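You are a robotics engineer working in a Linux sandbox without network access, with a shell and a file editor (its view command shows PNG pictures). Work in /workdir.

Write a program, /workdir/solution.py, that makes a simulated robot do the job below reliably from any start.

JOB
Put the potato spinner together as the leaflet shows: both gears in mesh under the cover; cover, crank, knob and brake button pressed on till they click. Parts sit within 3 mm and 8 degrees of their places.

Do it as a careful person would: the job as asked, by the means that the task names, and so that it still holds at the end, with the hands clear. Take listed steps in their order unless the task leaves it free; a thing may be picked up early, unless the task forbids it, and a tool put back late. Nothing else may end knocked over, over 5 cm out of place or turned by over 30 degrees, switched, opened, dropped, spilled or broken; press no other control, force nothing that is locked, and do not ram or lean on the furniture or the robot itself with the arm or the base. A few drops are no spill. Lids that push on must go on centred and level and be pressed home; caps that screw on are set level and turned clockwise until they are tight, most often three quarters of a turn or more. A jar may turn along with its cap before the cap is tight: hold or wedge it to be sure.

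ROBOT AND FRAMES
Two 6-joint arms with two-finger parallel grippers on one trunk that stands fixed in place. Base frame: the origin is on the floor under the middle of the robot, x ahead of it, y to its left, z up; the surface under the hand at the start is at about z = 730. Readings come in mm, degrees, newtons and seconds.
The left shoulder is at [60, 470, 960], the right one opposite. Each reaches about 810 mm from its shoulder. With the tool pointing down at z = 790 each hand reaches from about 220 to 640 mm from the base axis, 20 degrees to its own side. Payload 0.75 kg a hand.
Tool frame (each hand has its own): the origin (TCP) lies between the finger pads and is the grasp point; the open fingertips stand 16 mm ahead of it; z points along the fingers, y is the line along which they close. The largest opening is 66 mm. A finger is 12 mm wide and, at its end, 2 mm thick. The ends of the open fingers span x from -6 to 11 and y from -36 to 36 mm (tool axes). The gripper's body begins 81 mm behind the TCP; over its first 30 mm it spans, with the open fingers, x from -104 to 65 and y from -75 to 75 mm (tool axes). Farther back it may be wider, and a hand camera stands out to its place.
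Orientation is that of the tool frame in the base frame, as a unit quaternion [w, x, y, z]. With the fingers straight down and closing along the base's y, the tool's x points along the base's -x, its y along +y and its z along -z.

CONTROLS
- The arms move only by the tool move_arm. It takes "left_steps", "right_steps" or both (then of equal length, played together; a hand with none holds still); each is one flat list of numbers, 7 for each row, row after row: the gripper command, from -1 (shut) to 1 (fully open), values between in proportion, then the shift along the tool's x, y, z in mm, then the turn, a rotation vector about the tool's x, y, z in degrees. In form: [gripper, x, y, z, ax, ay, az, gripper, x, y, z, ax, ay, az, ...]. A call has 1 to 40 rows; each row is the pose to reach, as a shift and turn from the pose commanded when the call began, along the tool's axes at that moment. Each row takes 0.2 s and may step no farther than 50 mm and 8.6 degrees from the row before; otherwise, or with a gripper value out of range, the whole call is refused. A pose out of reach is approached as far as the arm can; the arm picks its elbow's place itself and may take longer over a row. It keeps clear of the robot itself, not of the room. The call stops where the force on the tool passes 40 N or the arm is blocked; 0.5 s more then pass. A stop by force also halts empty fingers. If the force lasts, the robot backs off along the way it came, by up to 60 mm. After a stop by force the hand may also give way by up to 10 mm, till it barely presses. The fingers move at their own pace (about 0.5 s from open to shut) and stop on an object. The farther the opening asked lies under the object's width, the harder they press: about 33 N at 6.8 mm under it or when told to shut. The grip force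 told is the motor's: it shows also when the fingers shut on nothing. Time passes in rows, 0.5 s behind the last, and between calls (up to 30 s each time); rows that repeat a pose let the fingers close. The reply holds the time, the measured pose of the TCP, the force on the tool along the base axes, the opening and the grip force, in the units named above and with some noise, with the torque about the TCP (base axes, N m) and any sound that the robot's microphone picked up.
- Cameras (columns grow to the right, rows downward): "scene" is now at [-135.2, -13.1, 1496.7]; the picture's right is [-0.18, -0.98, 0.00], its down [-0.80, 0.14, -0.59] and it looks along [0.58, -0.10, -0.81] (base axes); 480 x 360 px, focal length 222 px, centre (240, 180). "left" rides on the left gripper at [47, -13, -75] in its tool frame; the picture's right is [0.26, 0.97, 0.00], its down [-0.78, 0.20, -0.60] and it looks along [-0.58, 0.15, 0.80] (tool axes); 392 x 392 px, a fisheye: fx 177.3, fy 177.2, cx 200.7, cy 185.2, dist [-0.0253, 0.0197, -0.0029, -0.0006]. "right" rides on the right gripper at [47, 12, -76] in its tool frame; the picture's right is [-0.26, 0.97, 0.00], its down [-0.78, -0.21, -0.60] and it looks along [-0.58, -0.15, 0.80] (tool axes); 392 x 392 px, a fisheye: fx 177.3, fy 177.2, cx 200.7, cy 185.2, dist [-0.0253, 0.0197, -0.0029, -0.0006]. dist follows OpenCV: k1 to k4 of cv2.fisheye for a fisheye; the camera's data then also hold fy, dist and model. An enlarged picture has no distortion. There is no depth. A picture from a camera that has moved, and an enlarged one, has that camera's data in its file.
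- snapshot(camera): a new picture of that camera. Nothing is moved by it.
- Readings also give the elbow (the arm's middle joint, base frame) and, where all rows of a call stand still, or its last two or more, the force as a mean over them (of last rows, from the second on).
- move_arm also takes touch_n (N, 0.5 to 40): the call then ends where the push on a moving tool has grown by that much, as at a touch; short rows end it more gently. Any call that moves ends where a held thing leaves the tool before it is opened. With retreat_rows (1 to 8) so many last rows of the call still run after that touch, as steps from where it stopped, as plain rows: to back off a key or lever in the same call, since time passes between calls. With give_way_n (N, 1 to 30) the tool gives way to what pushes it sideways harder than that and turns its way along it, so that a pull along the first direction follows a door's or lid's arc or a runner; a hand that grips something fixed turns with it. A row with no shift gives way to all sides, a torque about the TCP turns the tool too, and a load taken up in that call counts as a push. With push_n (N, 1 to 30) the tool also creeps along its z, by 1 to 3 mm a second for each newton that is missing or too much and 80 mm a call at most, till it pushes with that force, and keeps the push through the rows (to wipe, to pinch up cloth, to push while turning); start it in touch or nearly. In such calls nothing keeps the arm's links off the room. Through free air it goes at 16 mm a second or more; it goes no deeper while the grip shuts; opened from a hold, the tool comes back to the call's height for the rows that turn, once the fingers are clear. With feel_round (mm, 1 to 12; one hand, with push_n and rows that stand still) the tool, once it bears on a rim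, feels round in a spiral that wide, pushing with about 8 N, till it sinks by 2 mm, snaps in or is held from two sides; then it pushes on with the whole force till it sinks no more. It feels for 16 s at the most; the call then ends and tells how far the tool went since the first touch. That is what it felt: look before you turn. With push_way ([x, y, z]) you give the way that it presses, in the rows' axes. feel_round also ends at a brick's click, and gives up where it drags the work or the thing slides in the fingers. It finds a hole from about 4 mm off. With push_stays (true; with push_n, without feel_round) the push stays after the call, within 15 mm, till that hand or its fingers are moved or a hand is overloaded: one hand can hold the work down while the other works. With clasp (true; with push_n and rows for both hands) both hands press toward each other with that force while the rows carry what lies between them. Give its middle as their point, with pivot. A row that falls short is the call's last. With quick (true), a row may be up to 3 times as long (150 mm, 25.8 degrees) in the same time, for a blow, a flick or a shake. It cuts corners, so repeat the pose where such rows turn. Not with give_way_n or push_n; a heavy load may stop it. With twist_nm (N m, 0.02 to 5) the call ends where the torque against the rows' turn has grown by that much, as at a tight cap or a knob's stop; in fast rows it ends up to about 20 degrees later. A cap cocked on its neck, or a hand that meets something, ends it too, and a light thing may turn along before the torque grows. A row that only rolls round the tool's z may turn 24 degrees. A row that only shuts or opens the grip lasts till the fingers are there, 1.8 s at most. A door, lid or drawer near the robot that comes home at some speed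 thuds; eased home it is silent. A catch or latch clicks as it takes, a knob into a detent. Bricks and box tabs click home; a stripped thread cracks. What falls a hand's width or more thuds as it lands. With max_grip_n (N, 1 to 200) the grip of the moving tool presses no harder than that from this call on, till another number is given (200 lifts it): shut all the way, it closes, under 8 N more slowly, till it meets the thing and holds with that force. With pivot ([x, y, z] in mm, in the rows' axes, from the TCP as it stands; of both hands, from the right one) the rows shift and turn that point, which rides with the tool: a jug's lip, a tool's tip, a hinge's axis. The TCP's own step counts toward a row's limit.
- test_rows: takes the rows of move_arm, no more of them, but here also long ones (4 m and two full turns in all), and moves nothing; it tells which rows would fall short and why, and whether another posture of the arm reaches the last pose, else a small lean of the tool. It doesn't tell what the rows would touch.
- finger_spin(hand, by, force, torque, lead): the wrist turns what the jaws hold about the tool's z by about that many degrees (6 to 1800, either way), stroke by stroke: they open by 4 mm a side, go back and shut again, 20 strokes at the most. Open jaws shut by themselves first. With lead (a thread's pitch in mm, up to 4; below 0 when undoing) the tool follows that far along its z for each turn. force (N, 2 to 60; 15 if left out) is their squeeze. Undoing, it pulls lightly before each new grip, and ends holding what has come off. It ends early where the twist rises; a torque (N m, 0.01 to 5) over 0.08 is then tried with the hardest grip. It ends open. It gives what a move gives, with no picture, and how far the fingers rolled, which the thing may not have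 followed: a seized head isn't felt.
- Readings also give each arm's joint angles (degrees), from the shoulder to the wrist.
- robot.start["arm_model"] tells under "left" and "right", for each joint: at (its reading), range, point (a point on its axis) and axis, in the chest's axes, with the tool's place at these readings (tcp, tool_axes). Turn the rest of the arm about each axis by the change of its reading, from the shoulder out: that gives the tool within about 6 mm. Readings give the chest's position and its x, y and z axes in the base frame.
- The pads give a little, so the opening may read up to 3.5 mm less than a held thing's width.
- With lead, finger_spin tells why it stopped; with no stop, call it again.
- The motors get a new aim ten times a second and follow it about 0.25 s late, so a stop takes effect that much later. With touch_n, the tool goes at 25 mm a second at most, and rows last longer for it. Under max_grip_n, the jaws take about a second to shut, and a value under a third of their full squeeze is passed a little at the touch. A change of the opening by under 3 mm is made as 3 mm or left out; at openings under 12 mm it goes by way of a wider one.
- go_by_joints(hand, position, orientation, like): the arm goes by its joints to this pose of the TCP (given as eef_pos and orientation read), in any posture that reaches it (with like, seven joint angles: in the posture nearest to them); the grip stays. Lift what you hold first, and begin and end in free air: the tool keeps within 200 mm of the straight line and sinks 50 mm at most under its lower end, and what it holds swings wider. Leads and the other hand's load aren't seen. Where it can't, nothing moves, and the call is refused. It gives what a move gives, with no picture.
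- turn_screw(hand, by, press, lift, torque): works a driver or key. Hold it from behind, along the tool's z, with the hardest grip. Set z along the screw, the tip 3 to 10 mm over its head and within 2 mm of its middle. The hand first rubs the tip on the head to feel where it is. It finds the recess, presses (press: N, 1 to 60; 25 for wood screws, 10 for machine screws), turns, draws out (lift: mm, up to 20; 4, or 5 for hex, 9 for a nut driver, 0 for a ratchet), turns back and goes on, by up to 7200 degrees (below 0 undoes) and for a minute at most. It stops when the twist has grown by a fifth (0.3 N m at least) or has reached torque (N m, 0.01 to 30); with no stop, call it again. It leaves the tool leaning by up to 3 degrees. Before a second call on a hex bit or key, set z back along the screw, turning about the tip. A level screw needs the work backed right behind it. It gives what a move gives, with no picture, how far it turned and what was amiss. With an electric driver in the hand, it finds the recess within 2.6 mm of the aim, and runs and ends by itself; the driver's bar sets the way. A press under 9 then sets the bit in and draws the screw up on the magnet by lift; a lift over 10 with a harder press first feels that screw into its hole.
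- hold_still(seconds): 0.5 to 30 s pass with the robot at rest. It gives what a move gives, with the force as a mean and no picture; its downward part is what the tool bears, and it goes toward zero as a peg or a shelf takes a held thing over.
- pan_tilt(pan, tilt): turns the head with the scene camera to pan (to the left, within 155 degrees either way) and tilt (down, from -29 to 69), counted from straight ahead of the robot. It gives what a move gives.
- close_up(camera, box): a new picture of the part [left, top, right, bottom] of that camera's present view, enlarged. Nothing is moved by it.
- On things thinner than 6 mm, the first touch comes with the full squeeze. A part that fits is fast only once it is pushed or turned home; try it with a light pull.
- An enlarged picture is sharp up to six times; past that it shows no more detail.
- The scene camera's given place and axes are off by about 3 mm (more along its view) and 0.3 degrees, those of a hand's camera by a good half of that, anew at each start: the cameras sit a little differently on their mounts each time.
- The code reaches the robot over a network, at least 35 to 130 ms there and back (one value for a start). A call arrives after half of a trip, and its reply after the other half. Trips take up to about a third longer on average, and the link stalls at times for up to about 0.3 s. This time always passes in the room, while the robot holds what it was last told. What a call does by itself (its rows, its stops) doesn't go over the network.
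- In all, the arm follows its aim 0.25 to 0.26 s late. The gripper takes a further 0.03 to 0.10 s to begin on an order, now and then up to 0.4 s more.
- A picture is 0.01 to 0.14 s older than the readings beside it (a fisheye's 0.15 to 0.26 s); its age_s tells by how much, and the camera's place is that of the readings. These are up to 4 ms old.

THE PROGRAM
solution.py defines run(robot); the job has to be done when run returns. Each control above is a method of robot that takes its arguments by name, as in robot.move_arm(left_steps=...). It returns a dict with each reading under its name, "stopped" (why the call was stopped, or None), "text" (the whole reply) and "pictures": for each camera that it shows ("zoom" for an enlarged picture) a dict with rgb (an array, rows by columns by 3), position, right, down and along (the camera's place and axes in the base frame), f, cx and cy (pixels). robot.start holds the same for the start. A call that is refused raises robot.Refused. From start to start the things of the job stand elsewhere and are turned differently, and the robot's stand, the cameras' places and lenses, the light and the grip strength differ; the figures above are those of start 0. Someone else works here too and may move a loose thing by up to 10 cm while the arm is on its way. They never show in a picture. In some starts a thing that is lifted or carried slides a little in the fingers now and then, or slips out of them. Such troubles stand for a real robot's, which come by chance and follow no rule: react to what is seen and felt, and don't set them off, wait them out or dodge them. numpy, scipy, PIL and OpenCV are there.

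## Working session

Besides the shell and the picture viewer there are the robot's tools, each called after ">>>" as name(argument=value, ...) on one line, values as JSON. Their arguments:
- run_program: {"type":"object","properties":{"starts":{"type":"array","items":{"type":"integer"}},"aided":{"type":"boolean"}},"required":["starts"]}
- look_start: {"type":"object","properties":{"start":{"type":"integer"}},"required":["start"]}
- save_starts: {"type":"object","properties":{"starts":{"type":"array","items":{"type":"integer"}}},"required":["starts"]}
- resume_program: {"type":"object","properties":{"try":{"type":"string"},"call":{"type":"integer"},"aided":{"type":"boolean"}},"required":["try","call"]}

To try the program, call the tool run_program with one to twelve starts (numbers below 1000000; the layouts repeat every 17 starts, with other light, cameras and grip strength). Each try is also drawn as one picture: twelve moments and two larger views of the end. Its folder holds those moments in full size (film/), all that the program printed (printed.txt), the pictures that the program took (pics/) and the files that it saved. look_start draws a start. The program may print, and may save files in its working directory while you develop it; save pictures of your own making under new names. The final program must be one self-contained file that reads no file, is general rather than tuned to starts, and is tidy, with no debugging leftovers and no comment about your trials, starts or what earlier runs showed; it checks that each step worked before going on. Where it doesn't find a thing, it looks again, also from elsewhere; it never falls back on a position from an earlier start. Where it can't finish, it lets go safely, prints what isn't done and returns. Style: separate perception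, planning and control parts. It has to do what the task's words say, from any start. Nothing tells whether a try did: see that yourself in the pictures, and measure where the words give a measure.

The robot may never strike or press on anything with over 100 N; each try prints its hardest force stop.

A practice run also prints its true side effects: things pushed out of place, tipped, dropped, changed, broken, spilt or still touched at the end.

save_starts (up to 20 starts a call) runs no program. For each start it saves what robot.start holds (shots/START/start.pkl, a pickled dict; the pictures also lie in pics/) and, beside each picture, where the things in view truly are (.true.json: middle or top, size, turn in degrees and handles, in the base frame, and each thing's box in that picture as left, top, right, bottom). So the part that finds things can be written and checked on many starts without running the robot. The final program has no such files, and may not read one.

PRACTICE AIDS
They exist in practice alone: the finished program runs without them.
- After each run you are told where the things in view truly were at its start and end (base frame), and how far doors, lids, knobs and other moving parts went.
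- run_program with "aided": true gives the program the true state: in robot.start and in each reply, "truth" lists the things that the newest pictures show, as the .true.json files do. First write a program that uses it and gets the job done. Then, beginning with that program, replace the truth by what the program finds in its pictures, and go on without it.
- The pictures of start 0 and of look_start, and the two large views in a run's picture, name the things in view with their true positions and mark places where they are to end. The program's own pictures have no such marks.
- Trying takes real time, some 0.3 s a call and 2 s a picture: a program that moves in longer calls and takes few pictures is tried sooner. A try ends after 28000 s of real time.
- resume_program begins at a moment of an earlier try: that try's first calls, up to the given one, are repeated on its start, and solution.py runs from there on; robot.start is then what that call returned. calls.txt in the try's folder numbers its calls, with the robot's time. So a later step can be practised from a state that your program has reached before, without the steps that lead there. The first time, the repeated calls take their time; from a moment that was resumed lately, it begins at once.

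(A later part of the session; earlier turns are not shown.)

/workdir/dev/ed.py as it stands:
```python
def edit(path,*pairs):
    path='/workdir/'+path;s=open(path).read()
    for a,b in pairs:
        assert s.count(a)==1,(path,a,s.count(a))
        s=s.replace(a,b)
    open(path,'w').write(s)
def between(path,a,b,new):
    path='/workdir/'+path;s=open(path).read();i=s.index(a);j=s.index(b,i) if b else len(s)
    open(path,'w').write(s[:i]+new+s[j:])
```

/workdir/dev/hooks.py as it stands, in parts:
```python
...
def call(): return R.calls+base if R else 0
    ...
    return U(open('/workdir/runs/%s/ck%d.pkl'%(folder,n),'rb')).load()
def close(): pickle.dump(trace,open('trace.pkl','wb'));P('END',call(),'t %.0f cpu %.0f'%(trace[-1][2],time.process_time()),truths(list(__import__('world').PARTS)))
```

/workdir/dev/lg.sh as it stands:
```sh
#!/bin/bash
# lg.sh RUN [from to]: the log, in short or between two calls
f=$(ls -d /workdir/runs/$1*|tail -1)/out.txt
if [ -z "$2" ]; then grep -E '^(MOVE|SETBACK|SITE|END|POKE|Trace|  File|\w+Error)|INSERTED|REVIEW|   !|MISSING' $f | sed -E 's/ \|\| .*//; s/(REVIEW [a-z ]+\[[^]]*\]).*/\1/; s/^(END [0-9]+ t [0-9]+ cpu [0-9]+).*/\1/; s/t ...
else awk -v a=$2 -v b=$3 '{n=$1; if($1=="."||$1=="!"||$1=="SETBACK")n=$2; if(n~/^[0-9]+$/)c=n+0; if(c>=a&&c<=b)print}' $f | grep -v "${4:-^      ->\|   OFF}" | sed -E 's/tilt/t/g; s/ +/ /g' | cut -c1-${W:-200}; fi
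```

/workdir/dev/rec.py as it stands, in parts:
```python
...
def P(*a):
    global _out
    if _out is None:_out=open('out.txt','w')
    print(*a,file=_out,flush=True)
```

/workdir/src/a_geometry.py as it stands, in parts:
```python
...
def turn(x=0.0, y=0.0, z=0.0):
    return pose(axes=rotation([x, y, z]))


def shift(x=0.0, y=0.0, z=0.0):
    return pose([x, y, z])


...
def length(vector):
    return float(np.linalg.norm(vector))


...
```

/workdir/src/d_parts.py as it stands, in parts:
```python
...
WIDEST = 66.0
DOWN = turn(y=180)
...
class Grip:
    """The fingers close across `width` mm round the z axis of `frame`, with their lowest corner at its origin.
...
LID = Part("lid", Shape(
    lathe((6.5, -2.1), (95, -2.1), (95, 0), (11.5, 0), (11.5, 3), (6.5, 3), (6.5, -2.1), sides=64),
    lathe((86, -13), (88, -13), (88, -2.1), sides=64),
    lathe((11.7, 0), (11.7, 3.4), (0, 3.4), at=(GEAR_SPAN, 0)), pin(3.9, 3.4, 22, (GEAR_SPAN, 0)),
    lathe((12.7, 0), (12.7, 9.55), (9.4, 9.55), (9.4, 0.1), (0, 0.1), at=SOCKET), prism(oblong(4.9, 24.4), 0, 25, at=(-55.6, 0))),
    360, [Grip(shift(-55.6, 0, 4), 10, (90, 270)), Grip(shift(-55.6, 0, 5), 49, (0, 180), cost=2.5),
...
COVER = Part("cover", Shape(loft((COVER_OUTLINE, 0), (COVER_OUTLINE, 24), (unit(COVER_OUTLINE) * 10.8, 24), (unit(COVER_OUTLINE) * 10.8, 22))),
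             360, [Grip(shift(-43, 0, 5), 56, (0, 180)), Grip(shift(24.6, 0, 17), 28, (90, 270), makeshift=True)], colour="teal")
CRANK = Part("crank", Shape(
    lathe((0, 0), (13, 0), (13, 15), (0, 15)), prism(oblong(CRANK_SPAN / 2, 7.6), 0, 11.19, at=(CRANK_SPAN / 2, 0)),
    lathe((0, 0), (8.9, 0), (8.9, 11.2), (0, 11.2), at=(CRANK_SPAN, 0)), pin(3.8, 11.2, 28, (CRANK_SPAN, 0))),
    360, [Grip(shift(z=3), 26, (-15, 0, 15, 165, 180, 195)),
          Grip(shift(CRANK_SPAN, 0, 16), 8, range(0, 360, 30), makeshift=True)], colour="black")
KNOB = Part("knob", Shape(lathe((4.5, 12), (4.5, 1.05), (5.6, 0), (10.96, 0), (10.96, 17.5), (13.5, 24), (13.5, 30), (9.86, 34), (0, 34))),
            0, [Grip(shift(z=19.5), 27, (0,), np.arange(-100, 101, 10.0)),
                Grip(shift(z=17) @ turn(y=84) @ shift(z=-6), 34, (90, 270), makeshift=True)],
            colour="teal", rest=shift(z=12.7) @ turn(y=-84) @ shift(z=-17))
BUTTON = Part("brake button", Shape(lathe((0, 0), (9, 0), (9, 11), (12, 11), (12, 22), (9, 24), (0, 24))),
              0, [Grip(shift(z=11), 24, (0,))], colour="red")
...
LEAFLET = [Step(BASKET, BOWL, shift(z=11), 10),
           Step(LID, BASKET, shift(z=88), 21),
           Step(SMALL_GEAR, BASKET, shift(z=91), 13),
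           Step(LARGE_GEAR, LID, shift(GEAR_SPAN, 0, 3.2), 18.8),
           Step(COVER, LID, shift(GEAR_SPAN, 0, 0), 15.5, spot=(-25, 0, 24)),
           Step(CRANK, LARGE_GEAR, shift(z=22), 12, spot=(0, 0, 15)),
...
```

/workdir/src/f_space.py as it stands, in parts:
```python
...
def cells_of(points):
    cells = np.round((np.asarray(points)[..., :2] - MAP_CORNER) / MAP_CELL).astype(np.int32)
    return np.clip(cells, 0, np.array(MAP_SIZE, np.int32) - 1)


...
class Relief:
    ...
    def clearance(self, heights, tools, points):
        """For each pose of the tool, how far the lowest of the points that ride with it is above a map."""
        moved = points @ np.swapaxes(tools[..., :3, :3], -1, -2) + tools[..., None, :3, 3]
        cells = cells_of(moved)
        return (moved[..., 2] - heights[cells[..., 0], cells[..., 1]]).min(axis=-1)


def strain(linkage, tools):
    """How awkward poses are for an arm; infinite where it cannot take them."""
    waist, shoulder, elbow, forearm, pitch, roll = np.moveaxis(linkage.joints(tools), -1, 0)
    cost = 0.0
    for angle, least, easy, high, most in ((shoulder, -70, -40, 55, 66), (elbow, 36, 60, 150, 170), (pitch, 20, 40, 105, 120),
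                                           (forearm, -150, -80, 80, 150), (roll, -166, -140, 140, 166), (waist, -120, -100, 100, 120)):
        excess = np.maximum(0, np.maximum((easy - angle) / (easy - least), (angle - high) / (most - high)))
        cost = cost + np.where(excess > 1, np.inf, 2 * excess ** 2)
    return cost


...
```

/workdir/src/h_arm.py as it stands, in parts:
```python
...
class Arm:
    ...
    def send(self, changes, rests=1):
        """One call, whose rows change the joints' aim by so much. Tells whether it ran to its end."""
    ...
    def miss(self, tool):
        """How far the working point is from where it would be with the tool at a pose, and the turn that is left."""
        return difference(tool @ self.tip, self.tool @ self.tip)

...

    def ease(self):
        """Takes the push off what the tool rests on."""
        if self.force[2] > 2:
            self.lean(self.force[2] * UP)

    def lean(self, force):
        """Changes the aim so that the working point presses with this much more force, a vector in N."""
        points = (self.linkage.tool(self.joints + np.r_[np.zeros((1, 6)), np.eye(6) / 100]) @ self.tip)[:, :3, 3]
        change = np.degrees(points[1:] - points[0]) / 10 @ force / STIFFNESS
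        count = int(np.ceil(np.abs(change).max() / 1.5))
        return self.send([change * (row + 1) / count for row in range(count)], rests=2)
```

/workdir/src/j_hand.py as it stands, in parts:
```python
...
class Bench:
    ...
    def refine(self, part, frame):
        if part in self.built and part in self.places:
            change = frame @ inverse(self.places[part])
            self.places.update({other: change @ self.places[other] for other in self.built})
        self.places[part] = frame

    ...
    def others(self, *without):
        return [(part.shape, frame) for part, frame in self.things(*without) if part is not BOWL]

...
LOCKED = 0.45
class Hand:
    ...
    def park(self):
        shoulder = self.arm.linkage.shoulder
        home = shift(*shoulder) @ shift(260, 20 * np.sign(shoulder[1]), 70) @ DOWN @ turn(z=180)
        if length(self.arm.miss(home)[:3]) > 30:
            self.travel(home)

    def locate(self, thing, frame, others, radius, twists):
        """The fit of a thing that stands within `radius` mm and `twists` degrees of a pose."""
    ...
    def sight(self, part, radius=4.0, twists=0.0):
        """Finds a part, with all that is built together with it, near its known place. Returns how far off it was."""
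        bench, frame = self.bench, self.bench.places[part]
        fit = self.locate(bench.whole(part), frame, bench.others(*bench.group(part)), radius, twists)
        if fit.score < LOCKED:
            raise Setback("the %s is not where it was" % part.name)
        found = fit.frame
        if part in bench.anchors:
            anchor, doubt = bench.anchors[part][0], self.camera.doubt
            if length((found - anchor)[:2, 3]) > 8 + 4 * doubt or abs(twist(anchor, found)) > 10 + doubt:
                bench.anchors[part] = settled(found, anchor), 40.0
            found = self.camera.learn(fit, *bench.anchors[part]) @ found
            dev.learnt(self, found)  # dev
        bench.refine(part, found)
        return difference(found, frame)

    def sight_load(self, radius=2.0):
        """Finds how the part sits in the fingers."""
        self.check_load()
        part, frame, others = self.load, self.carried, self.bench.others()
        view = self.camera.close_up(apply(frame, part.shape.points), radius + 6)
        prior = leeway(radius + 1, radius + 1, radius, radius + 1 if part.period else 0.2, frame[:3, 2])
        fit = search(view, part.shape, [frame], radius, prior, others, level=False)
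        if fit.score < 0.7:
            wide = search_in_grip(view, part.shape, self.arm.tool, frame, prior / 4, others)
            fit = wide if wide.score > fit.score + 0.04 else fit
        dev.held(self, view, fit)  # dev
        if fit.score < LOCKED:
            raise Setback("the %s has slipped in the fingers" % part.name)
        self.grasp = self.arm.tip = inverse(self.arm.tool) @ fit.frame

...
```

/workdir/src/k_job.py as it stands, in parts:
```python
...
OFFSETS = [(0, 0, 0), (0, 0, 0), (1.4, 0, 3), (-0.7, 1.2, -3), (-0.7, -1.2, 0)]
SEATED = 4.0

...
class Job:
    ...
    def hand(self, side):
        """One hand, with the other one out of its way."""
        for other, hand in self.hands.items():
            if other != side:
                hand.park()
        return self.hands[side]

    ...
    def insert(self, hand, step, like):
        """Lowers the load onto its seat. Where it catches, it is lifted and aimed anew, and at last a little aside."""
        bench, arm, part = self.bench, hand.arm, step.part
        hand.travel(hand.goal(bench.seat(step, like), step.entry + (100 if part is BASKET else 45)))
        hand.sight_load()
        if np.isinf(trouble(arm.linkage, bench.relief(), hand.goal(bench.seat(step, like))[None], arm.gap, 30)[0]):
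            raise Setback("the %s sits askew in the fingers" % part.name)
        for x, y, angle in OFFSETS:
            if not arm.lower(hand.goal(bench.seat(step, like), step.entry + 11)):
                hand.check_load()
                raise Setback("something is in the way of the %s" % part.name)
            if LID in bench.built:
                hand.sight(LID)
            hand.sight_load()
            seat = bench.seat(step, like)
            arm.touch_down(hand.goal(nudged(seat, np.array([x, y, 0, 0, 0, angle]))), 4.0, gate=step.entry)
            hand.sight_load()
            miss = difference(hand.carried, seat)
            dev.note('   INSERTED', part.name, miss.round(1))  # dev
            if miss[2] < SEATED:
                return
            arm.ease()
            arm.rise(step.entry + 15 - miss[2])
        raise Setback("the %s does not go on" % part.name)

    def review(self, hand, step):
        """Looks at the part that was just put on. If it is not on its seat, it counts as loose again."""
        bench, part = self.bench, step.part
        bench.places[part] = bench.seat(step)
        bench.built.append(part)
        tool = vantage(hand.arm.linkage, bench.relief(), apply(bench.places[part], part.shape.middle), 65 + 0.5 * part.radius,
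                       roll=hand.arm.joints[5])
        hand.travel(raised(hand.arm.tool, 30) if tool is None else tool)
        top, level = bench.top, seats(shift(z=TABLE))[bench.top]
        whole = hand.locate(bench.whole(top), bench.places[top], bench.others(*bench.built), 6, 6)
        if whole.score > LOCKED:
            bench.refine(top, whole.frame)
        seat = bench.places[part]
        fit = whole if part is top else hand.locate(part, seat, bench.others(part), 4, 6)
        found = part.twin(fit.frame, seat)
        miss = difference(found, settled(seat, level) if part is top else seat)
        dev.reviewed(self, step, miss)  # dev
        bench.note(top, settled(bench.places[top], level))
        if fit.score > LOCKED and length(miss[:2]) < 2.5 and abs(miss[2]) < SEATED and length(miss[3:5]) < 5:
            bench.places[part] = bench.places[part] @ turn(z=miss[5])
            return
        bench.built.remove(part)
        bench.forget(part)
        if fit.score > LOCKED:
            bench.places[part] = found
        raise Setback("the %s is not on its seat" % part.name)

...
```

```bash
cd /workdir && dev/lg.sh 029_start4 20 50; echo; dev/lg.sh 029_start4 700 735;echo; dev/lg.sh 029_start4 1085 1165; echo; dev/lg.sh 029_start2 1228 1250
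```

```text
20 scene recognise crank v16 score 0.75 n 170 share 1.00 [ 303.1 -293. 729.9] t [0. 0.2] yaw 127.0
24 l sight cover v17 score 0.75 n 294 share 1.00 [256. 221.9 730.3] t [-0.1 -0.8] yaw 165.5 d [-1.7 8.5 0.3 0.8 -0.1 -1.9]
26 l sight cover v18 score 0.77 n 357 share 1.00 [258.7 215.5 730.9] t [ 0.5 -0.3] yaw 166.0 d [ 2.4 -0.1 0.8 0.3 0.5 0.1]
29 l sight cover v19 score 0.78 n 314 share 1.00 [258.3 214. 730. ] t [0.3 0.7] yaw 165.8 d [ 0.5 -0.2 -0.3 -0.8 -0. 0.1]
 key [0.42 0.49 0.45]
31 l sight basket v20 score 0.35 n 1020 share 0.98 [464.8 165.4 729.2] t [0.5 0.6] yaw 141.9 d [ 2. -16.1 -0.8 -0.4 0.7 33.3]
SETBACK 31 the basket is not where it was || bowl [449, -75] y-64 t0 z730 | basket [416, 132] y-162 t0 z730 | lid [435, -322] y178 t0 z730 | small gear [273, -161] y72 t0 z730 | large gear [269, 7] y-
41 LOOK v21 t 68 cpu 7
 key [0.71 0.6 0.52]
42 scene recognise basket v22 score 0.73 n 866 share 1.00 [416. 128. 732.8] t [-0.6 0.1] yaw 18.4
 key [0.72 0.44 0.47]
46 l sight basket v23 score 0.68 n 1085 share 0.99 [416. 129.9 732.5] t [-0.6 -0.5] yaw 106.9 d [-0. 1.9 2.5 0.5 -0.6 -1.5]
 key [0.78 0.4 0.39 0.4 0.39 0.41]
48 l sight large gear v24 score 0.79 n 769 share 1.00 [267.4 4.6 727.5] t [-0.4 -0.3] yaw 23.1 d [-2.3 2.1 -2.5 0.3 -0.4 -0. ]
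50 l sight knob v25 score 0.80 n 241 share 1.00 [224.3 -65.9 738. ] t [56.6 -6.6] yaw 172.9 d [-3.1 4.5 -2.9 0. 0.5 -0.4]

705 r sight lid v105 score 0.75 n 651 share 1.00 [458.4 -74.8 829.3] t [ 0.1 -0.4] yaw -68.6 d [-0.1 -0.2 -0. -0.2 0.5 0.2]
 key [0.8 0.44 0.37 0.4 0.36 0.43]
706 r sight large gear v106 score 0.79 n 1051 share 1.00 [ 475.5 -117.1 833.8] t [0.3 0. ] yaw -68.7 d [ 0.4 0.3 1.6 0.2 -0.2 -0.3]
 REVIEW large gear [ 0.4 0.3 1.6 0.2 -0.2 -0.3] bowl [455, -71] y-58 t0 z730 | basket [455, -72] y-68 t0 z741 | lid [455, -72] y-68 t0 z816 | small gear [455, -72] y22 t0 z832 | large gear [473, -115]
== checkpoint 706 large gear []
709 LOOK v107 t 1010 cpu 40
MOVE cover left stop w56 4.4 [299.9 203.8 752. ] t [-9.9 2. ] yaw -14.5 > [297. 30. 752.1] t [9.9 0. ] yaw 180.0
714 l sight cover v108 score 0.79 n 404 share 0.98 [257.4 214.8 729.1] t [-0.3 -0.1] yaw 167.1 d [-0.4 0.3 -1. 0.6 -0.6 1.5]
722 l sight cover v109 score 0.78 n 503 share 1.00 [258. 214.3 729.8] t [ 0. -0.2] yaw 167.2 d [ 0.6 -0.3 0.5 0. 0.2 0.1]
 down [ 0.7 -0.4 0.2 -0.5 0. 0. ] [-4. 5. 3.]
 gap 50.0
SETBACK 732 the fingers have no proper hold on the cover || bowl [455, -71] y-58 t0 z730 | basket [455, -72] y-68 t0 z741 | lid [455, -72] y-68 t0 z816 | small gear [455, -72] y22 t0 z832 | large gear

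1092 LOOK v146 t 1542 cpu 52
MOVE knob right final w27 4.9 [ 316.9 -421.3 752.1] t [-16.2 -27.6] yaw -120.5 > [ 486.3 -157.4 901.1] t [43.5 -6.2] yaw 171.9
1095 r sight lid v147 score 0.77 n 201 share 1.00 [459.4 -75.8 828.4] t [1.4 0. ] yaw -68.7 d [-1. -2.6 -0.6 -0. 1.4 0.5]
1098 r sight knob v148 score 0.77 n 280 share 1.00 [ 304.6 -451.9 741.2] t [27.5 49.8] yaw -119.3 d [ 5.2 -0.8 0.3 0.4 -0.3 1.5]
1109 r sight knob v149 score 0.76 n 363 share 1.00 [ 305.2 -452.1 741.4] t [27.5 49.9] yaw -117.5 d [ 0.5 -0.2 0.2 -0. 0.2 0. ]
 down [-0.3 0.2 0.3 0.3 -0. -0. ] [-3. -2. 3.]
 gap 25.2
1122 r held knob v150 score 0.81 n 297 [ 306.2 -452.9 764.9] t [27.5 49.8] yaw 58.0 d [ 0.2 -1. 1.5 -0.3 0.2 -0.2] gap 25.2
1125 r held knob v151 score 0.83 n 297 [ 489.4 -168.2 924.1] t [0.3 0.6] yaw -8.6 d [-0.4 0.2 -0.8 -0.2 -0.3 0. ] gap 25.2
1133 r sight lid v152 score 0.78 n 264 share 1.00 [461.3 -74.9 828.6] t [1.4 0. ] yaw -69.2 d [ 0.5 0.3 -0.4 -0.1 0.1 -0.4]
1134 r held knob v153 score 0.84 n 299 [ 495.8 -159.9 892.7] t [-0.3 -0.2] yaw -8.7 d [ 0. 0. -0.6 0.1 0. -0. ] gap 25.2
 . 1134 [ 0.6 0.1 -27.9 -0.2 0.3 0.5] F [0. 0. 4.] b -1
 . 1135 [ 0.3 -0.3 -25.6 -0.2 0.3 0.5] F [0. 1. 3.] b -1
 . 1136 [ 0.4 -1.5 -23.2 -0.4 0.4 -0.1] F [2. 3. 4.] b -0
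 . 1137 [ 0.1 -1.9 -21.2 -0.3 0.4 -0.1] F [1. 2. 3.] b -1
 . 1138 [ 0.7 -0.9 -19.9 -0.3 0.4 -0.2] F [1. 2. 3.] b -1
 . 1139 [ 0.1 -0.8 -19.8 -0.3 0.4 -0.2] F [1. 1. 3.] b -1
 . 1140 [ 0.4 0.1 -17.4 -0.3 0.4 -0.2] F [0. 3. 4.] b -0
 . 1141 [ 0.5 0.5 -13.8 -0.2 0.4 -0.1] F [-1. 1. 2.] b -2
 . 1142 [ 0.4 0.9 -11.2 -0. 0.3 0.1] F [-0. 0. 2.] b -2
 . 1143 [ 0. 0.9 -8.8 -0.1 0.3 0.2] F [-1. 0. 3.] b -1
 . 1144 [ 0.3 1.8 -5.8 0.1 0.2 0.5] F [-1. -3. 1.] b -3
 . 1145 [-1. 1.3 -4.4 0.2 0.4 0.4] F [0. 1. 3.] b -1
 . 1146 [-1.3 -0. -2.7 -0.2 0.5 0.3] F [1. 1. 3.] b -1
 . 1147 [-2.1 0. -2.1 -0.3 0.7 0.4] F [1. 1. 4.] b 0
 . 1148 [-1.9 0.5 -1.8 -0.1 0.7 0.4] F [ 1. -1. 5.] b 1
 . 1149 [-1.9 0.6 -1.6 0.1 0.6 0.1] F [ 0. -3. 9.] b 5
1150 r held knob v154 score 0.83 n 297 [ 497.9 -160.4 866.7] t [-0.6 0.2] yaw -8.2 d [-0.3 0. 0.4 -0.1 -0. 0. ] gap 25.2
 INSERTED knob [ 1.6 -0.6 2. -0.2 -0.6 -0.1]
1158 r sight lid v155 score 0.62 n 318 share 1.00 [460.3 -72.4 828. ] t [2. 0.4] yaw -68.2 d [-2.2 2. -1. -0.4 0.8 1.1]
1159 r sight knob v156 score 0.70 n 485 share 1.00 [ 500.8 -155.9 868.4] t [ 1.3 -1.7] yaw -67.2 d [4.5 1. 4.5 2.1 0.5 0. ]
 REVIEW knob [ 4.5 1. 4.5 2.1 0.5 -0. ] bowl [455, -71] y-58 t0 z730 | basket [456, -72] y-71 t0 z740 | lid [456, -71] y-66 t0 z816 | small gear [456, -72] y14 t0 z832 | large gear [475, -113] y-59 t2
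SETBACK 1159 the knob is not on its seat || bowl [455, -71] y-58 t0 z730 | basket [456, -72] y-71 t0 z740 | lid [456, -71] y-66 t0 z816 | small gear [456, -72] y14 t0 z832 | large gear [475, -113] y-5
1162 LOOK v157 t 1632 cpu 58
1163 scene recognise knob v158 score 0.00 n 0 share 0.00 [ 518.1 -156.4 740.9] t [-57. 0.] yaw 0.0
 MISSING knob knob [499, -154] y-174 t2 z865

 . 1228 [-0.8 0.1 -2.7 -0.3 0.1 0.1] F [-1. -2. 4.] b 0
 . 1229 [-1.2 -0.3 -2.4 -0.5 0.3 0.1] F [4. 2. 5.] b 2
 ! 1230 r [532. -15. 872.] F [-0. -0. 9.] heard: snap
 . 1230 [-1.1 -0.2 -1.5 -0.4 0.5 0. ] F [-0. -0. 9.] b 6
== checkpoint 1237 brake button ['cover', 'crank', 'knob', 'brake button']
END 1245 t 1789 cpu 70 bowl [466, 16] y-31 t0 z730 | basket [466, 16] y-100 t0 z741 | lid [467, 17] y78 t0 z816 | small gear [467, 17] y80 t0 z832 | large gear [476, 62] y-103 t2 z831 | cover [474, 46
```

```bash
cd /workdir && dev/lg.sh 029_start6 255 284; cat > dev/tr.py <<'E'
import pickle,sys,glob,numpy as np
np.set_printoptions(precision=1,suppress=True,linewidth=200)
d=sorted(glob.glob('/workdir/runs/%s*'%sys.argv[1]))[-1]
for c,s,t,p,j,f,g,l in pickle.load(open(d+'/trace.pkl','rb')):
    if int(sys.argv[2])<=c<=int(sys.argv[3]):print(c,s[0],'%.0f'%t,p,'F',f.round(0),g,'j',j.round(0),'lag',l)
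E
python dev/tr.py 029_start6 257 283; python dev/tr.py 029_start2 1230 1250
```

```text
255 l held bowl v49 score 0.65 n 348 [486.1 73.5 746.7] t [2.1 0.2] yaw 104.1 d [-4.5 2.3 -0.1 -0.5 1.7 0. ] gap 3.3
257 l held bowl v50 score 0.70 n 346 [366.8 -23.3 768.6] t [-0.6 1.2] yaw 90.1 d [-0.3 0. -0.6 -0.4 0.1 -0. ] gap 3.3
 . 263 [ 0.8 -0.1 -8.7 -0.2 -0. -0.2] F [-5. 12. -2.] b -6
 . 264 [ 0.6 0.4 -6.9 -0.3 -0. -0.1] F [-5. 11. -2.] b -6
 . 265 [ 0.2 2.2 -5.7 0.1 0.1 -0. ] F [-4. 10. -1.] b -5
 . 266 [-0.6 3.9 -5.5 0.4 0.2 -0. ] F [ 1. -4. -0.] b -4
 . 267 [ 0.4 1.2 -0.6 0.1 0.1 0.1] F [ 3. -9. 2.] b -2
 . 268 [ 0.3 1.4 -0.6 0.3 0.1 0.1] F [ 3. -8. 4.] b -0
 . 269 [ 0.2 1.8 -0.7 0.5 0.2 0.2] F [ 2. -7. 5.] b 1
 . 270 [ 0.3 2. -0.4 0.6 0.1 0.2] F [ 2. -6. 8.] b 4
284 LOOK v51 t 415 cpu 21
258 l 378 [273.6 -27.4 848.4] F [ 3. -4. -2.] 3.3 j [-69.  41.  68.   8.  68.  16.] lag [-0.4 -0.9  0.5 -0.2 -0.4 -0.2]
259 l 379 [272.3 -27.1 844.1] F [ 1.  1. -0.] 3.3 j [-69.  42.  68.   8.  67.  16.] lag [-0.2 -0.2  0.2 -0.4 -0.2  0.3]
260 l 380 [271.2 -25.2 836.1] F [-2.  4. -0.] 3.3 j [-69.  42.  68.   8.  67.  16.] lag [-0.2 -0.1 -0.1 -0.5 -0.2  0.5]
261 l 381 [271.1 -25.1 830.6] F [-3.  7. -1.] 3.3 j [-69.  43.  68.   8.  67.  16.] lag [-0.3 -0.1 -0.2 -0.3 -0.2  0.2]
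262 l 382 [270.5 -24.6 826.3] F [-3. 12. -1.] 3.3 j [-69.  43.  68.   8.  67.  16.] lag [-0.2 -0.1 -0.6 -0.4 -0.2  0.3]
263 l 383 [270.5 -27.3 825.4] F [-5. 12. -2.] 3.3 j [-70.  44.  68.   8.  67.  16.] lag [-0.1 -0.  -0.9 -0.4  0.1  0.3]
264 l 384 [270.6 -27.9 823.6] F [-5. 11. -2.] 3.3 j [-70.  44.  67.   8.  67.  16.] lag [ 0.3 -0.2 -0.5 -0.4 -0.3  0.2]
265 l 385 [270.9 -29.  822.3] F [-4. 10. -1.] 3.3 j [-70.  44.  67.   8.  67.  16.] lag [ 0.2 -0.  -0.5 -0.4 -0.   0.2]
266 l 386 [271.4 -30.2 821.9] F [ 1. -4. -0.] 3.3 j [-70.  44.  67.   8.  66.  16.] lag [ 0.3 -0.2  0.3 -0.4 -0.2  0.3]
267 l 387 [270.5 -27.6 817.1] F [ 3. -9.  2.] 3.3 j [-70.  44.  68.   8.  65.  16.] lag [ 0.3 -0.6  0.6 -0.4 -0.4  0.2]
268 l 388 [270.6 -27.6 817.1] F [ 3. -8.  4.] 3.3 j [-70.  44.  69.   8.  65.  16.] lag [ 0.2 -0.4  0.7 -0.3 -0.6  0.1]
269 l 389 [270.6 -27.7 817.1] F [ 2. -7.  5.] 3.3 j [-70.  44.  69.   8.  65.  16.] lag [ 0.2 -0.2  0.7 -0.3 -0.6  0.2]
270 l 390 [270.6 -27.7 817. ] F [ 2. -6.  8.] 3.3 j [-70.  44.  69.   8.  65.  16.] lag [ 0.2  0.   0.8 -0.2 -0.7  0.1]
271 l 392 [286.2 -25.1 819. ] F [ 2. -4. -4.] 3.3 j [-69.  44.  69.  13.  64.  16.] lag [ 0.1 -1.2 -0.1 -0.2 -0.2  0.1]
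272 l 393 [286.9 -25.7 819.6] F [ 2. -5. -3.] 18.3 j [-69.  44.  69.  13.  64.  16.] lag [ 0.1 -1.2 -0.  -0.4 -0.1  0.2]
273 l 394 [287.6 -26.2 826.4] F [ 1. -5. -4.] 18.3 j [-69.  43.  69.  13.  64.  16.] lag [ 0.  -1.4 -0.1 -0.4 -0.2  0.1]
274 l 395 [287.5 -25.7 829.5] F [-0.  0. -5.] 18.3 j [-69.  43.  69.  13.  64.  16.] lag [-0.2 -1.6 -0.1 -0.4 -0.2  0.1]
275 l 396 [287.4 -25.2 839.4] F [-0. -0. -5.] 18.3 j [-69.  42.  68.  13.  66.  16.] lag [-0.2 -1.6 -0.1 -0.5 -0.3  0.3]
276 l 398 [287.7 -25.9 860.2] F [-0.  0. -4.] 18.3 j [-69.  41.  67.  12.  69.  17.] lag [-0.2 -1.5 -0.2 -0.5 -0.3  0.4]
277 l 398 [287.9 -27.4 868.6] F [ 1. -0. -5.] 18.3 j [-69.  40.  67.  12.  69.  17.] lag [-0.2 -1.5 -0.1 -0.5 -0.4  0.3]
278 l 400 [287.9 -27.1 873.2] F [-0. -1. -4.] 18.3 j [-69.  39.  67.  12.  69.  17.] lag [-0.2 -1.3 -0.6 -0.5  0.3  0.4]
279 l 401 [287.7 -26.7 885. ] F [-0.  0. -4.] 18.3 j [-69.  39.  65.  12.  72.  17.] lag [-0.2 -1.2 -0.5 -0.5  0.1  0.3]
280 l 402 [287.5 -26.7 893.8] F [ 1. -0. -4.] 18.3 j [-69.  39.  64.  12.  73.  18.] lag [-0.1 -1.5 -0.2 -0.5 -0.2  0.3]
281 l 406 [399.8 132.4 968.9] F [ 8. -8.  1.] 66.0 j [-48.  21.  79.   8.  76. -39.] lag [ 0.2 -0.9  0.3 -0.3  0.1 -0.1]
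282 l 411 [ 384.3  410.8 1032. ] F [ 6. -2.  2.] 66.0 j [ -11.   -8.  104.    1.   81. -135.] lag [ 0.  -0.5  0.2  0.7  0.4 -0.5]
283 l 415 [ 321.3  486.4 1036.4] F [ 6. -1.  3.] 66.0 j [   5.  -20.  115.   -2.   83. -175.] lag [-0.4 -0.3 -0.1  0.9  0.4 -1.2]
1230 r 1766 [532.3 -15.1 872.2] F [-0. -0.  9.] 0.0 j [43. 48. 56.  4. 45.  3.] lag [ 0.2  0.9 -0.9 -0.6  0.1  1.9]
1231 r 1767 [533.4 -13.7 873.1] F [3. 2. 2.] 0.0 j [43. 48. 57.  4. 45.  3.] lag [ 0.1 -0.1 -1.6 -0.2 -0.1  1.7]
1232 r 1768 [533.  -14.3 872.7] F [ 3.  2. -2.] 0.0 j [43. 48. 57.  4. 45.  3.] lag [ 0.2 -1.  -1.8 -0.5 -0.2  1.9]
1233 r 1769 [531.6 -13.4 872.6] F [ 3.  3. -3.] 0.0 j [43. 48. 56.  4. 45.  2.] lag [ 0.2 -1.4 -1.6 -1.  -0.6  2.2]
1234 r 1770 [532.6 -13.7 875.9] F [ 7.  5. -3.] 0.0 j [43. 47. 57.  4. 45.  3.] lag [ 0.2 -1.5 -1.7 -0.5 -0.4  1.9]
1235 r 1770 [532.4 -13.9 879.8] F [-0.  1. -4.] 0.0 j [43. 47. 56.  4. 46.  2.] lag [-0.2 -1.5 -1.8 -0.7 -0.5  2. ]
1236 r 1772 [533.5 -12.8 888.6] F [ 0.  0. -4.] 0.0 j [43. 47. 54.  4. 48.  2.] lag [-0.2 -1.8 -1.5 -0.8 -0.6  2.2]
1237 r 1773 [534.3 -12.1 904.2] F [ 2.  1. -4.] 0.0 j [43. 47. 52.  4. 50.  2.] lag [-0.2 -1.8 -1.4 -0.8 -0.6  2.3]
1238 r 1774 [534.6 -11.9 915.2] F [ 4.  5. -3.] 0.0 j [43. 46. 53.  4. 50.  3.] lag [-0.2 -1.7 -1.4 -0.8 -0.7  2.1]
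1239 r 1775 [534.  -12.4 918.9] F [ 2.  2. -3.] 0.0 j [43. 45. 52.  4. 51.  3.] lag [-0.2 -1.5 -2.2 -0.7 -0.2  1.8]
1240 r 1776 [535.2 -11.9 931. ] F [-0. -0. -4.] 0.0 j [43. 45. 50.  4. 53.  3.] lag [-0.1 -1.4 -1.9 -0.9 -0.3  1.9]
1241 r 1777 [535.  -12.  939.9] F [ 1. -0. -3.] 0.0 j [43. 45. 48.  4. 55.  3.] lag [-0.1 -1.3 -2.4 -0.9  0.2  1.8]
1242 r 1782 [ 544.7 -255.1 1022.7] F [9. 4. 2.] 65.9 j [24. 20. 72.  3. 68. 75.] lag [-0.  -2.4  1.5  0.  -1.4  2. ]
1243 r 1786 [ 369.9 -480.3 1054.3] F [ 6. -0.  1.] 65.9 j [ -2. -13. 105.   2.  83. 167.] lag [ 0.1 -2.5  2.7  0.4 -1.2  2.1]
1244 r 1788 [ 344.6 -496.2 1050.1] F [5. 0. 3.] 65.9 j [ -5. -16. 109.   2.  84. 175.] lag [-0.  -3.7  3.5  0.2 -0.3  6.3]
1245 r 1789 [ 337.5 -497.7 1046. ] F [ 6. -0.  3.] 65.9 j [ -6. -17. 111.   2.  84. 175.] lag [ 0.9 -4.2  7.   0.8 -0.9  6.9]
```

```bash
cd /workdir && cat dev/t13.py; cat dev/two.sh; cat dev/world.py; free -m
```

```text
from world import *
from i_plan import *
from g_survey import *
from maps import truth
import time
tl=lambda T:round(angle_between(-T[:3,2],UP))
def carry(L,pl,p,goals,cleared,future=()):
    s=''
    for k in range(3):
        th=[(q,T) for q,T in pl.items() if q is not p];rel=Relief(th,cleared);gr=Relief(th+list(future),cleared) if future else None
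        g=goals or free_stops(L,gr,p)
        m=next_move(L,p,pl[p],g,rel,gr) if g else None
        if m is None: return p.name[:3]+' '+s+'NONE'
        s+=('%.1f '%m.cost if k==0 else '')+'%s%d%s'%(m.side[0],tl(m.source@m.hold),'>%d'%tl(m.goal@m.hold) if p is KNOB else '')+'*'*m.grip.makeshift+'+'*(m.grip.cost>1)+'+'*(m.grip.cost>3)+',';pl[p]=m.goal
        if m.final:break
    return p.name[:3]+' '+s
for n in range(int(sys.argv[1]),17,2):
    st=pickle.load(open('/workdir/shots/%d/start.pkl'%n,'rb'));L={s:Linkage(st,s) for s in('left','right')}
    pl=places_of(truth(n));kit=np.concatenate([apply(T,p.skin) for p,T in pl.items()]);cleared=Table(kit,bare_table(View(st['pictures']['scene']),kit))
    t=time.time();site=best_site(L,Relief(pl.items(),cleared),pl,[BASKET,LID]);h=easiest_heading(L,pl,site);S=seats(shift(*site)@turn(z=h));o=[]
    fut=[(BOWL,S[BOWL]),(LID,S[LID]),(COVER,S[COVER])]
    for p in PARTS[3:]:
        if in_the_way(L,cleared,p,pl[p],fut):o.append(carry(L,pl,p,None,cleared,fut))
    if length(site-pl[BOWL][:3,3])>1:o.append(carry(L,pl,BOWL,[S[BOWL]],cleared))
    o.append('\n    ')
    for step in LEAFLET:
        o.append(carry(L,pl,step.part,[S[step.part]],cleared));pl[step.part]=S[step.part]
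    print(n,site[:2],[round(length(site[:2]-l.shoulder[:2])) for l in L.values()],h,' | '.join(o),'%.0fs'%(time.time()-t),flush=True)
cd /workdir/dev; export OMP_NUM_THREADS=1; python $1 0 > /tmp/a.txt 2>&1 & python $1 1 > /tmp/b.txt 2>&1; wait; cat /tmp/a.txt /tmp/b.txt
from dbg import *
from d_parts import *
NAMES={'spinner bowl':BOWL,'spinner basket':BASKET,'spinner lid':LID,'small gear':SMALL_GEAR,'large gear':LARGE_GEAR,'gear cover':COVER,'spinner crank':CRANK,'crank knob':KNOB,'brake button':BUTTON}
def tpose(t):
    p=NAMES[t['name']];T=pose([t['centre'][0],t['centre'][1],730])@turn(z=t['yaw'])
    if p is COVER:T=T@shift(15.4)
    if p is CRANK:T=T@shift(-21)
    return T@p.rest
def places_of(tr): return {NAMES[k]:tpose(t) for k,t in tr.items() if k in NAMES}
def fmt(T): return '%s tilt %s yaw %.1f'%(T[:3,3].round(1),np.degrees(T[:2,2]).round(1),heading(T[:3,0]))
               total        used        free      shared  buff/cache   available
Mem:            3984         312        3713          13         163        3671
Swap:              0           0           0
```

```bash
cd /workdir
cd dev && python - <<'E'
from ed import *
between('src/h_arm.py','    def ease(self):','    def lean(','''    def ease(self):
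        """Takes the push off what the tool touches, by aiming at where it is."""
        self.send([-self.lag])

''')
edit('src/j_hand.py',(' @ DOWN @ turn(z=180)',' @ DOWN'),
('''    def sight_load(self''','''    def sight_crank(self):
        """The crank turns freely, so it is looked at on its own."""
        bench = self.bench
        fit = self.locate(CRANK, bench.places[CRANK], bench.others(CRANK), 3, 18)
        if fit.score > LOCKED:
            bench.places[CRANK] = fit.frame
            if KNOB in bench.built:
                bench.places[KNOB] = fit.frame @ LEAFLET[-2].seat

    def sight_load(self'''),
('''        bench.refine(part, found)
        return''','''        bench.refine(part, found)
        if part is LID and CRANK in bench.built and BUTTON is not self.load:
            self.sight_crank()
        return'''))
edit('src/d_parts.py',('Grip(shift(-43, 0, 5), 56,','Grip(shift(-43, 0, 5), 53.5,'))
edit('src/k_job.py',('SEATED = 4.0','SEATED = 6.0'),('[None], arm.gap, 30)','[None], min(WIDEST, arm.gap + 14), 30)'),
('''        seat = bench.places[part]
        fit = whole''','''        if part is KNOB:
            hand.sight_crank()
        seat = bench.places[part]
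        fit = whole'''),
('length(miss[:2]) < 2.5 and','length(miss[:2]) < 3.5 and'))
edit('dev/hooks.py',("P('END',call(),'t %.0f cpu %.0f'%(trace[-1][2],time.process_time())","P('END',call(),'t %.0f cpu %.0f'%(trace[-1][2],time.process_time()),'MB',__import__('resource').getrusage(0).ru_maxrss//1024"))
E
cd /workdir/dev; OMP_NUM_THREADS=1 /usr/bin/time -v python t13.py 15 2>&1 | grep -E "Maximum res|^15|^  " | head -5; OMP_NUM_THREADS=1 python -c "
import resource,sys,runpy
sys.argv=['t13.py','13']
runpy.run_path('t13.py',run_name='__main__');print(resource.getrusage(0).ru_maxrss//1024)"
```

```text
13 [430. -20.] [614, 583] 160.0 sma 0.3 l10, | lar 0.8 l10, | cra 0.0 r0, | bow 1.3 r21, | 
     | bas 1.0 l20, | lid 1.2 r20, | sma 1.4 l20, | lar 0.9 l10, | cov 1.3 l20, | cra 0.9 r10, | kno 4.9 r44>40, | bra 3.1 r30, 5s
15 [470.   0.] [624, 624] 100.0 bow 0.1 l6, | 
     | bas 1.1 l20, | lid 1.0 r20, | sma 2.3 r20, | lar 0.6 l10, | cov 4.3 l0,l20, | cra 1.2 l20, | kno 6.6 r14>70, | bra 3.0 r30, 5s
1024
```

```bash
cd /workdir/dev && python - <<'E'
from ed import *
between('src/f_space.py','        moved = points @ np.swapaxes','\n\ndef strain','''        lowest = []
        for some in np.array_split(tools, 1 + len(tools) // 100):
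            moved = points @ np.swapaxes(some[:, :3, :3], 1, 2) + some[:, None, :3, 3]
            cells = cells_of(moved)
            lowest.append((moved[..., 2] - heights[cells[..., 0], cells[..., 1]]).min(axis=1))
        return np.concatenate(lowest)
''')
E
OMP_NUM_THREADS=1 python -c "
import resource,sys,runpy
sys.argv=['t13.py','13']
runpy.run_path('t13.py',run_name='__main__');print(resource.getrusage(0).ru_maxrss//1024)"; cd ..; python dev/build.py dev; python -c "import solution"
```

```text
13 [430. -20.] [614, 583] 160.0 sma 0.3 l10, | lar 0.8 l10, | cra 0.0 r0, | bow 1.3 r21, | 
     | bas 1.0 l20, | lid 1.2 r20, | sma 1.4 l20, | lar 0.9 l10, | cov 1.3 l20, | cra 0.9 r10, | kno 4.9 r44>40, | bra 3.1 r30, 4s
15 [470.   0.] [624, 624] 100.0 bow 0.1 l6, | 
     | bas 1.1 l20, | lid 1.0 r20, | sma 2.3 r20, | lar 0.6 l10, | cov 4.3 l0,l20, | cra 1.2 l20, | kno 6.6 r14>70, | bra 3.0 r30, 4s
182
```

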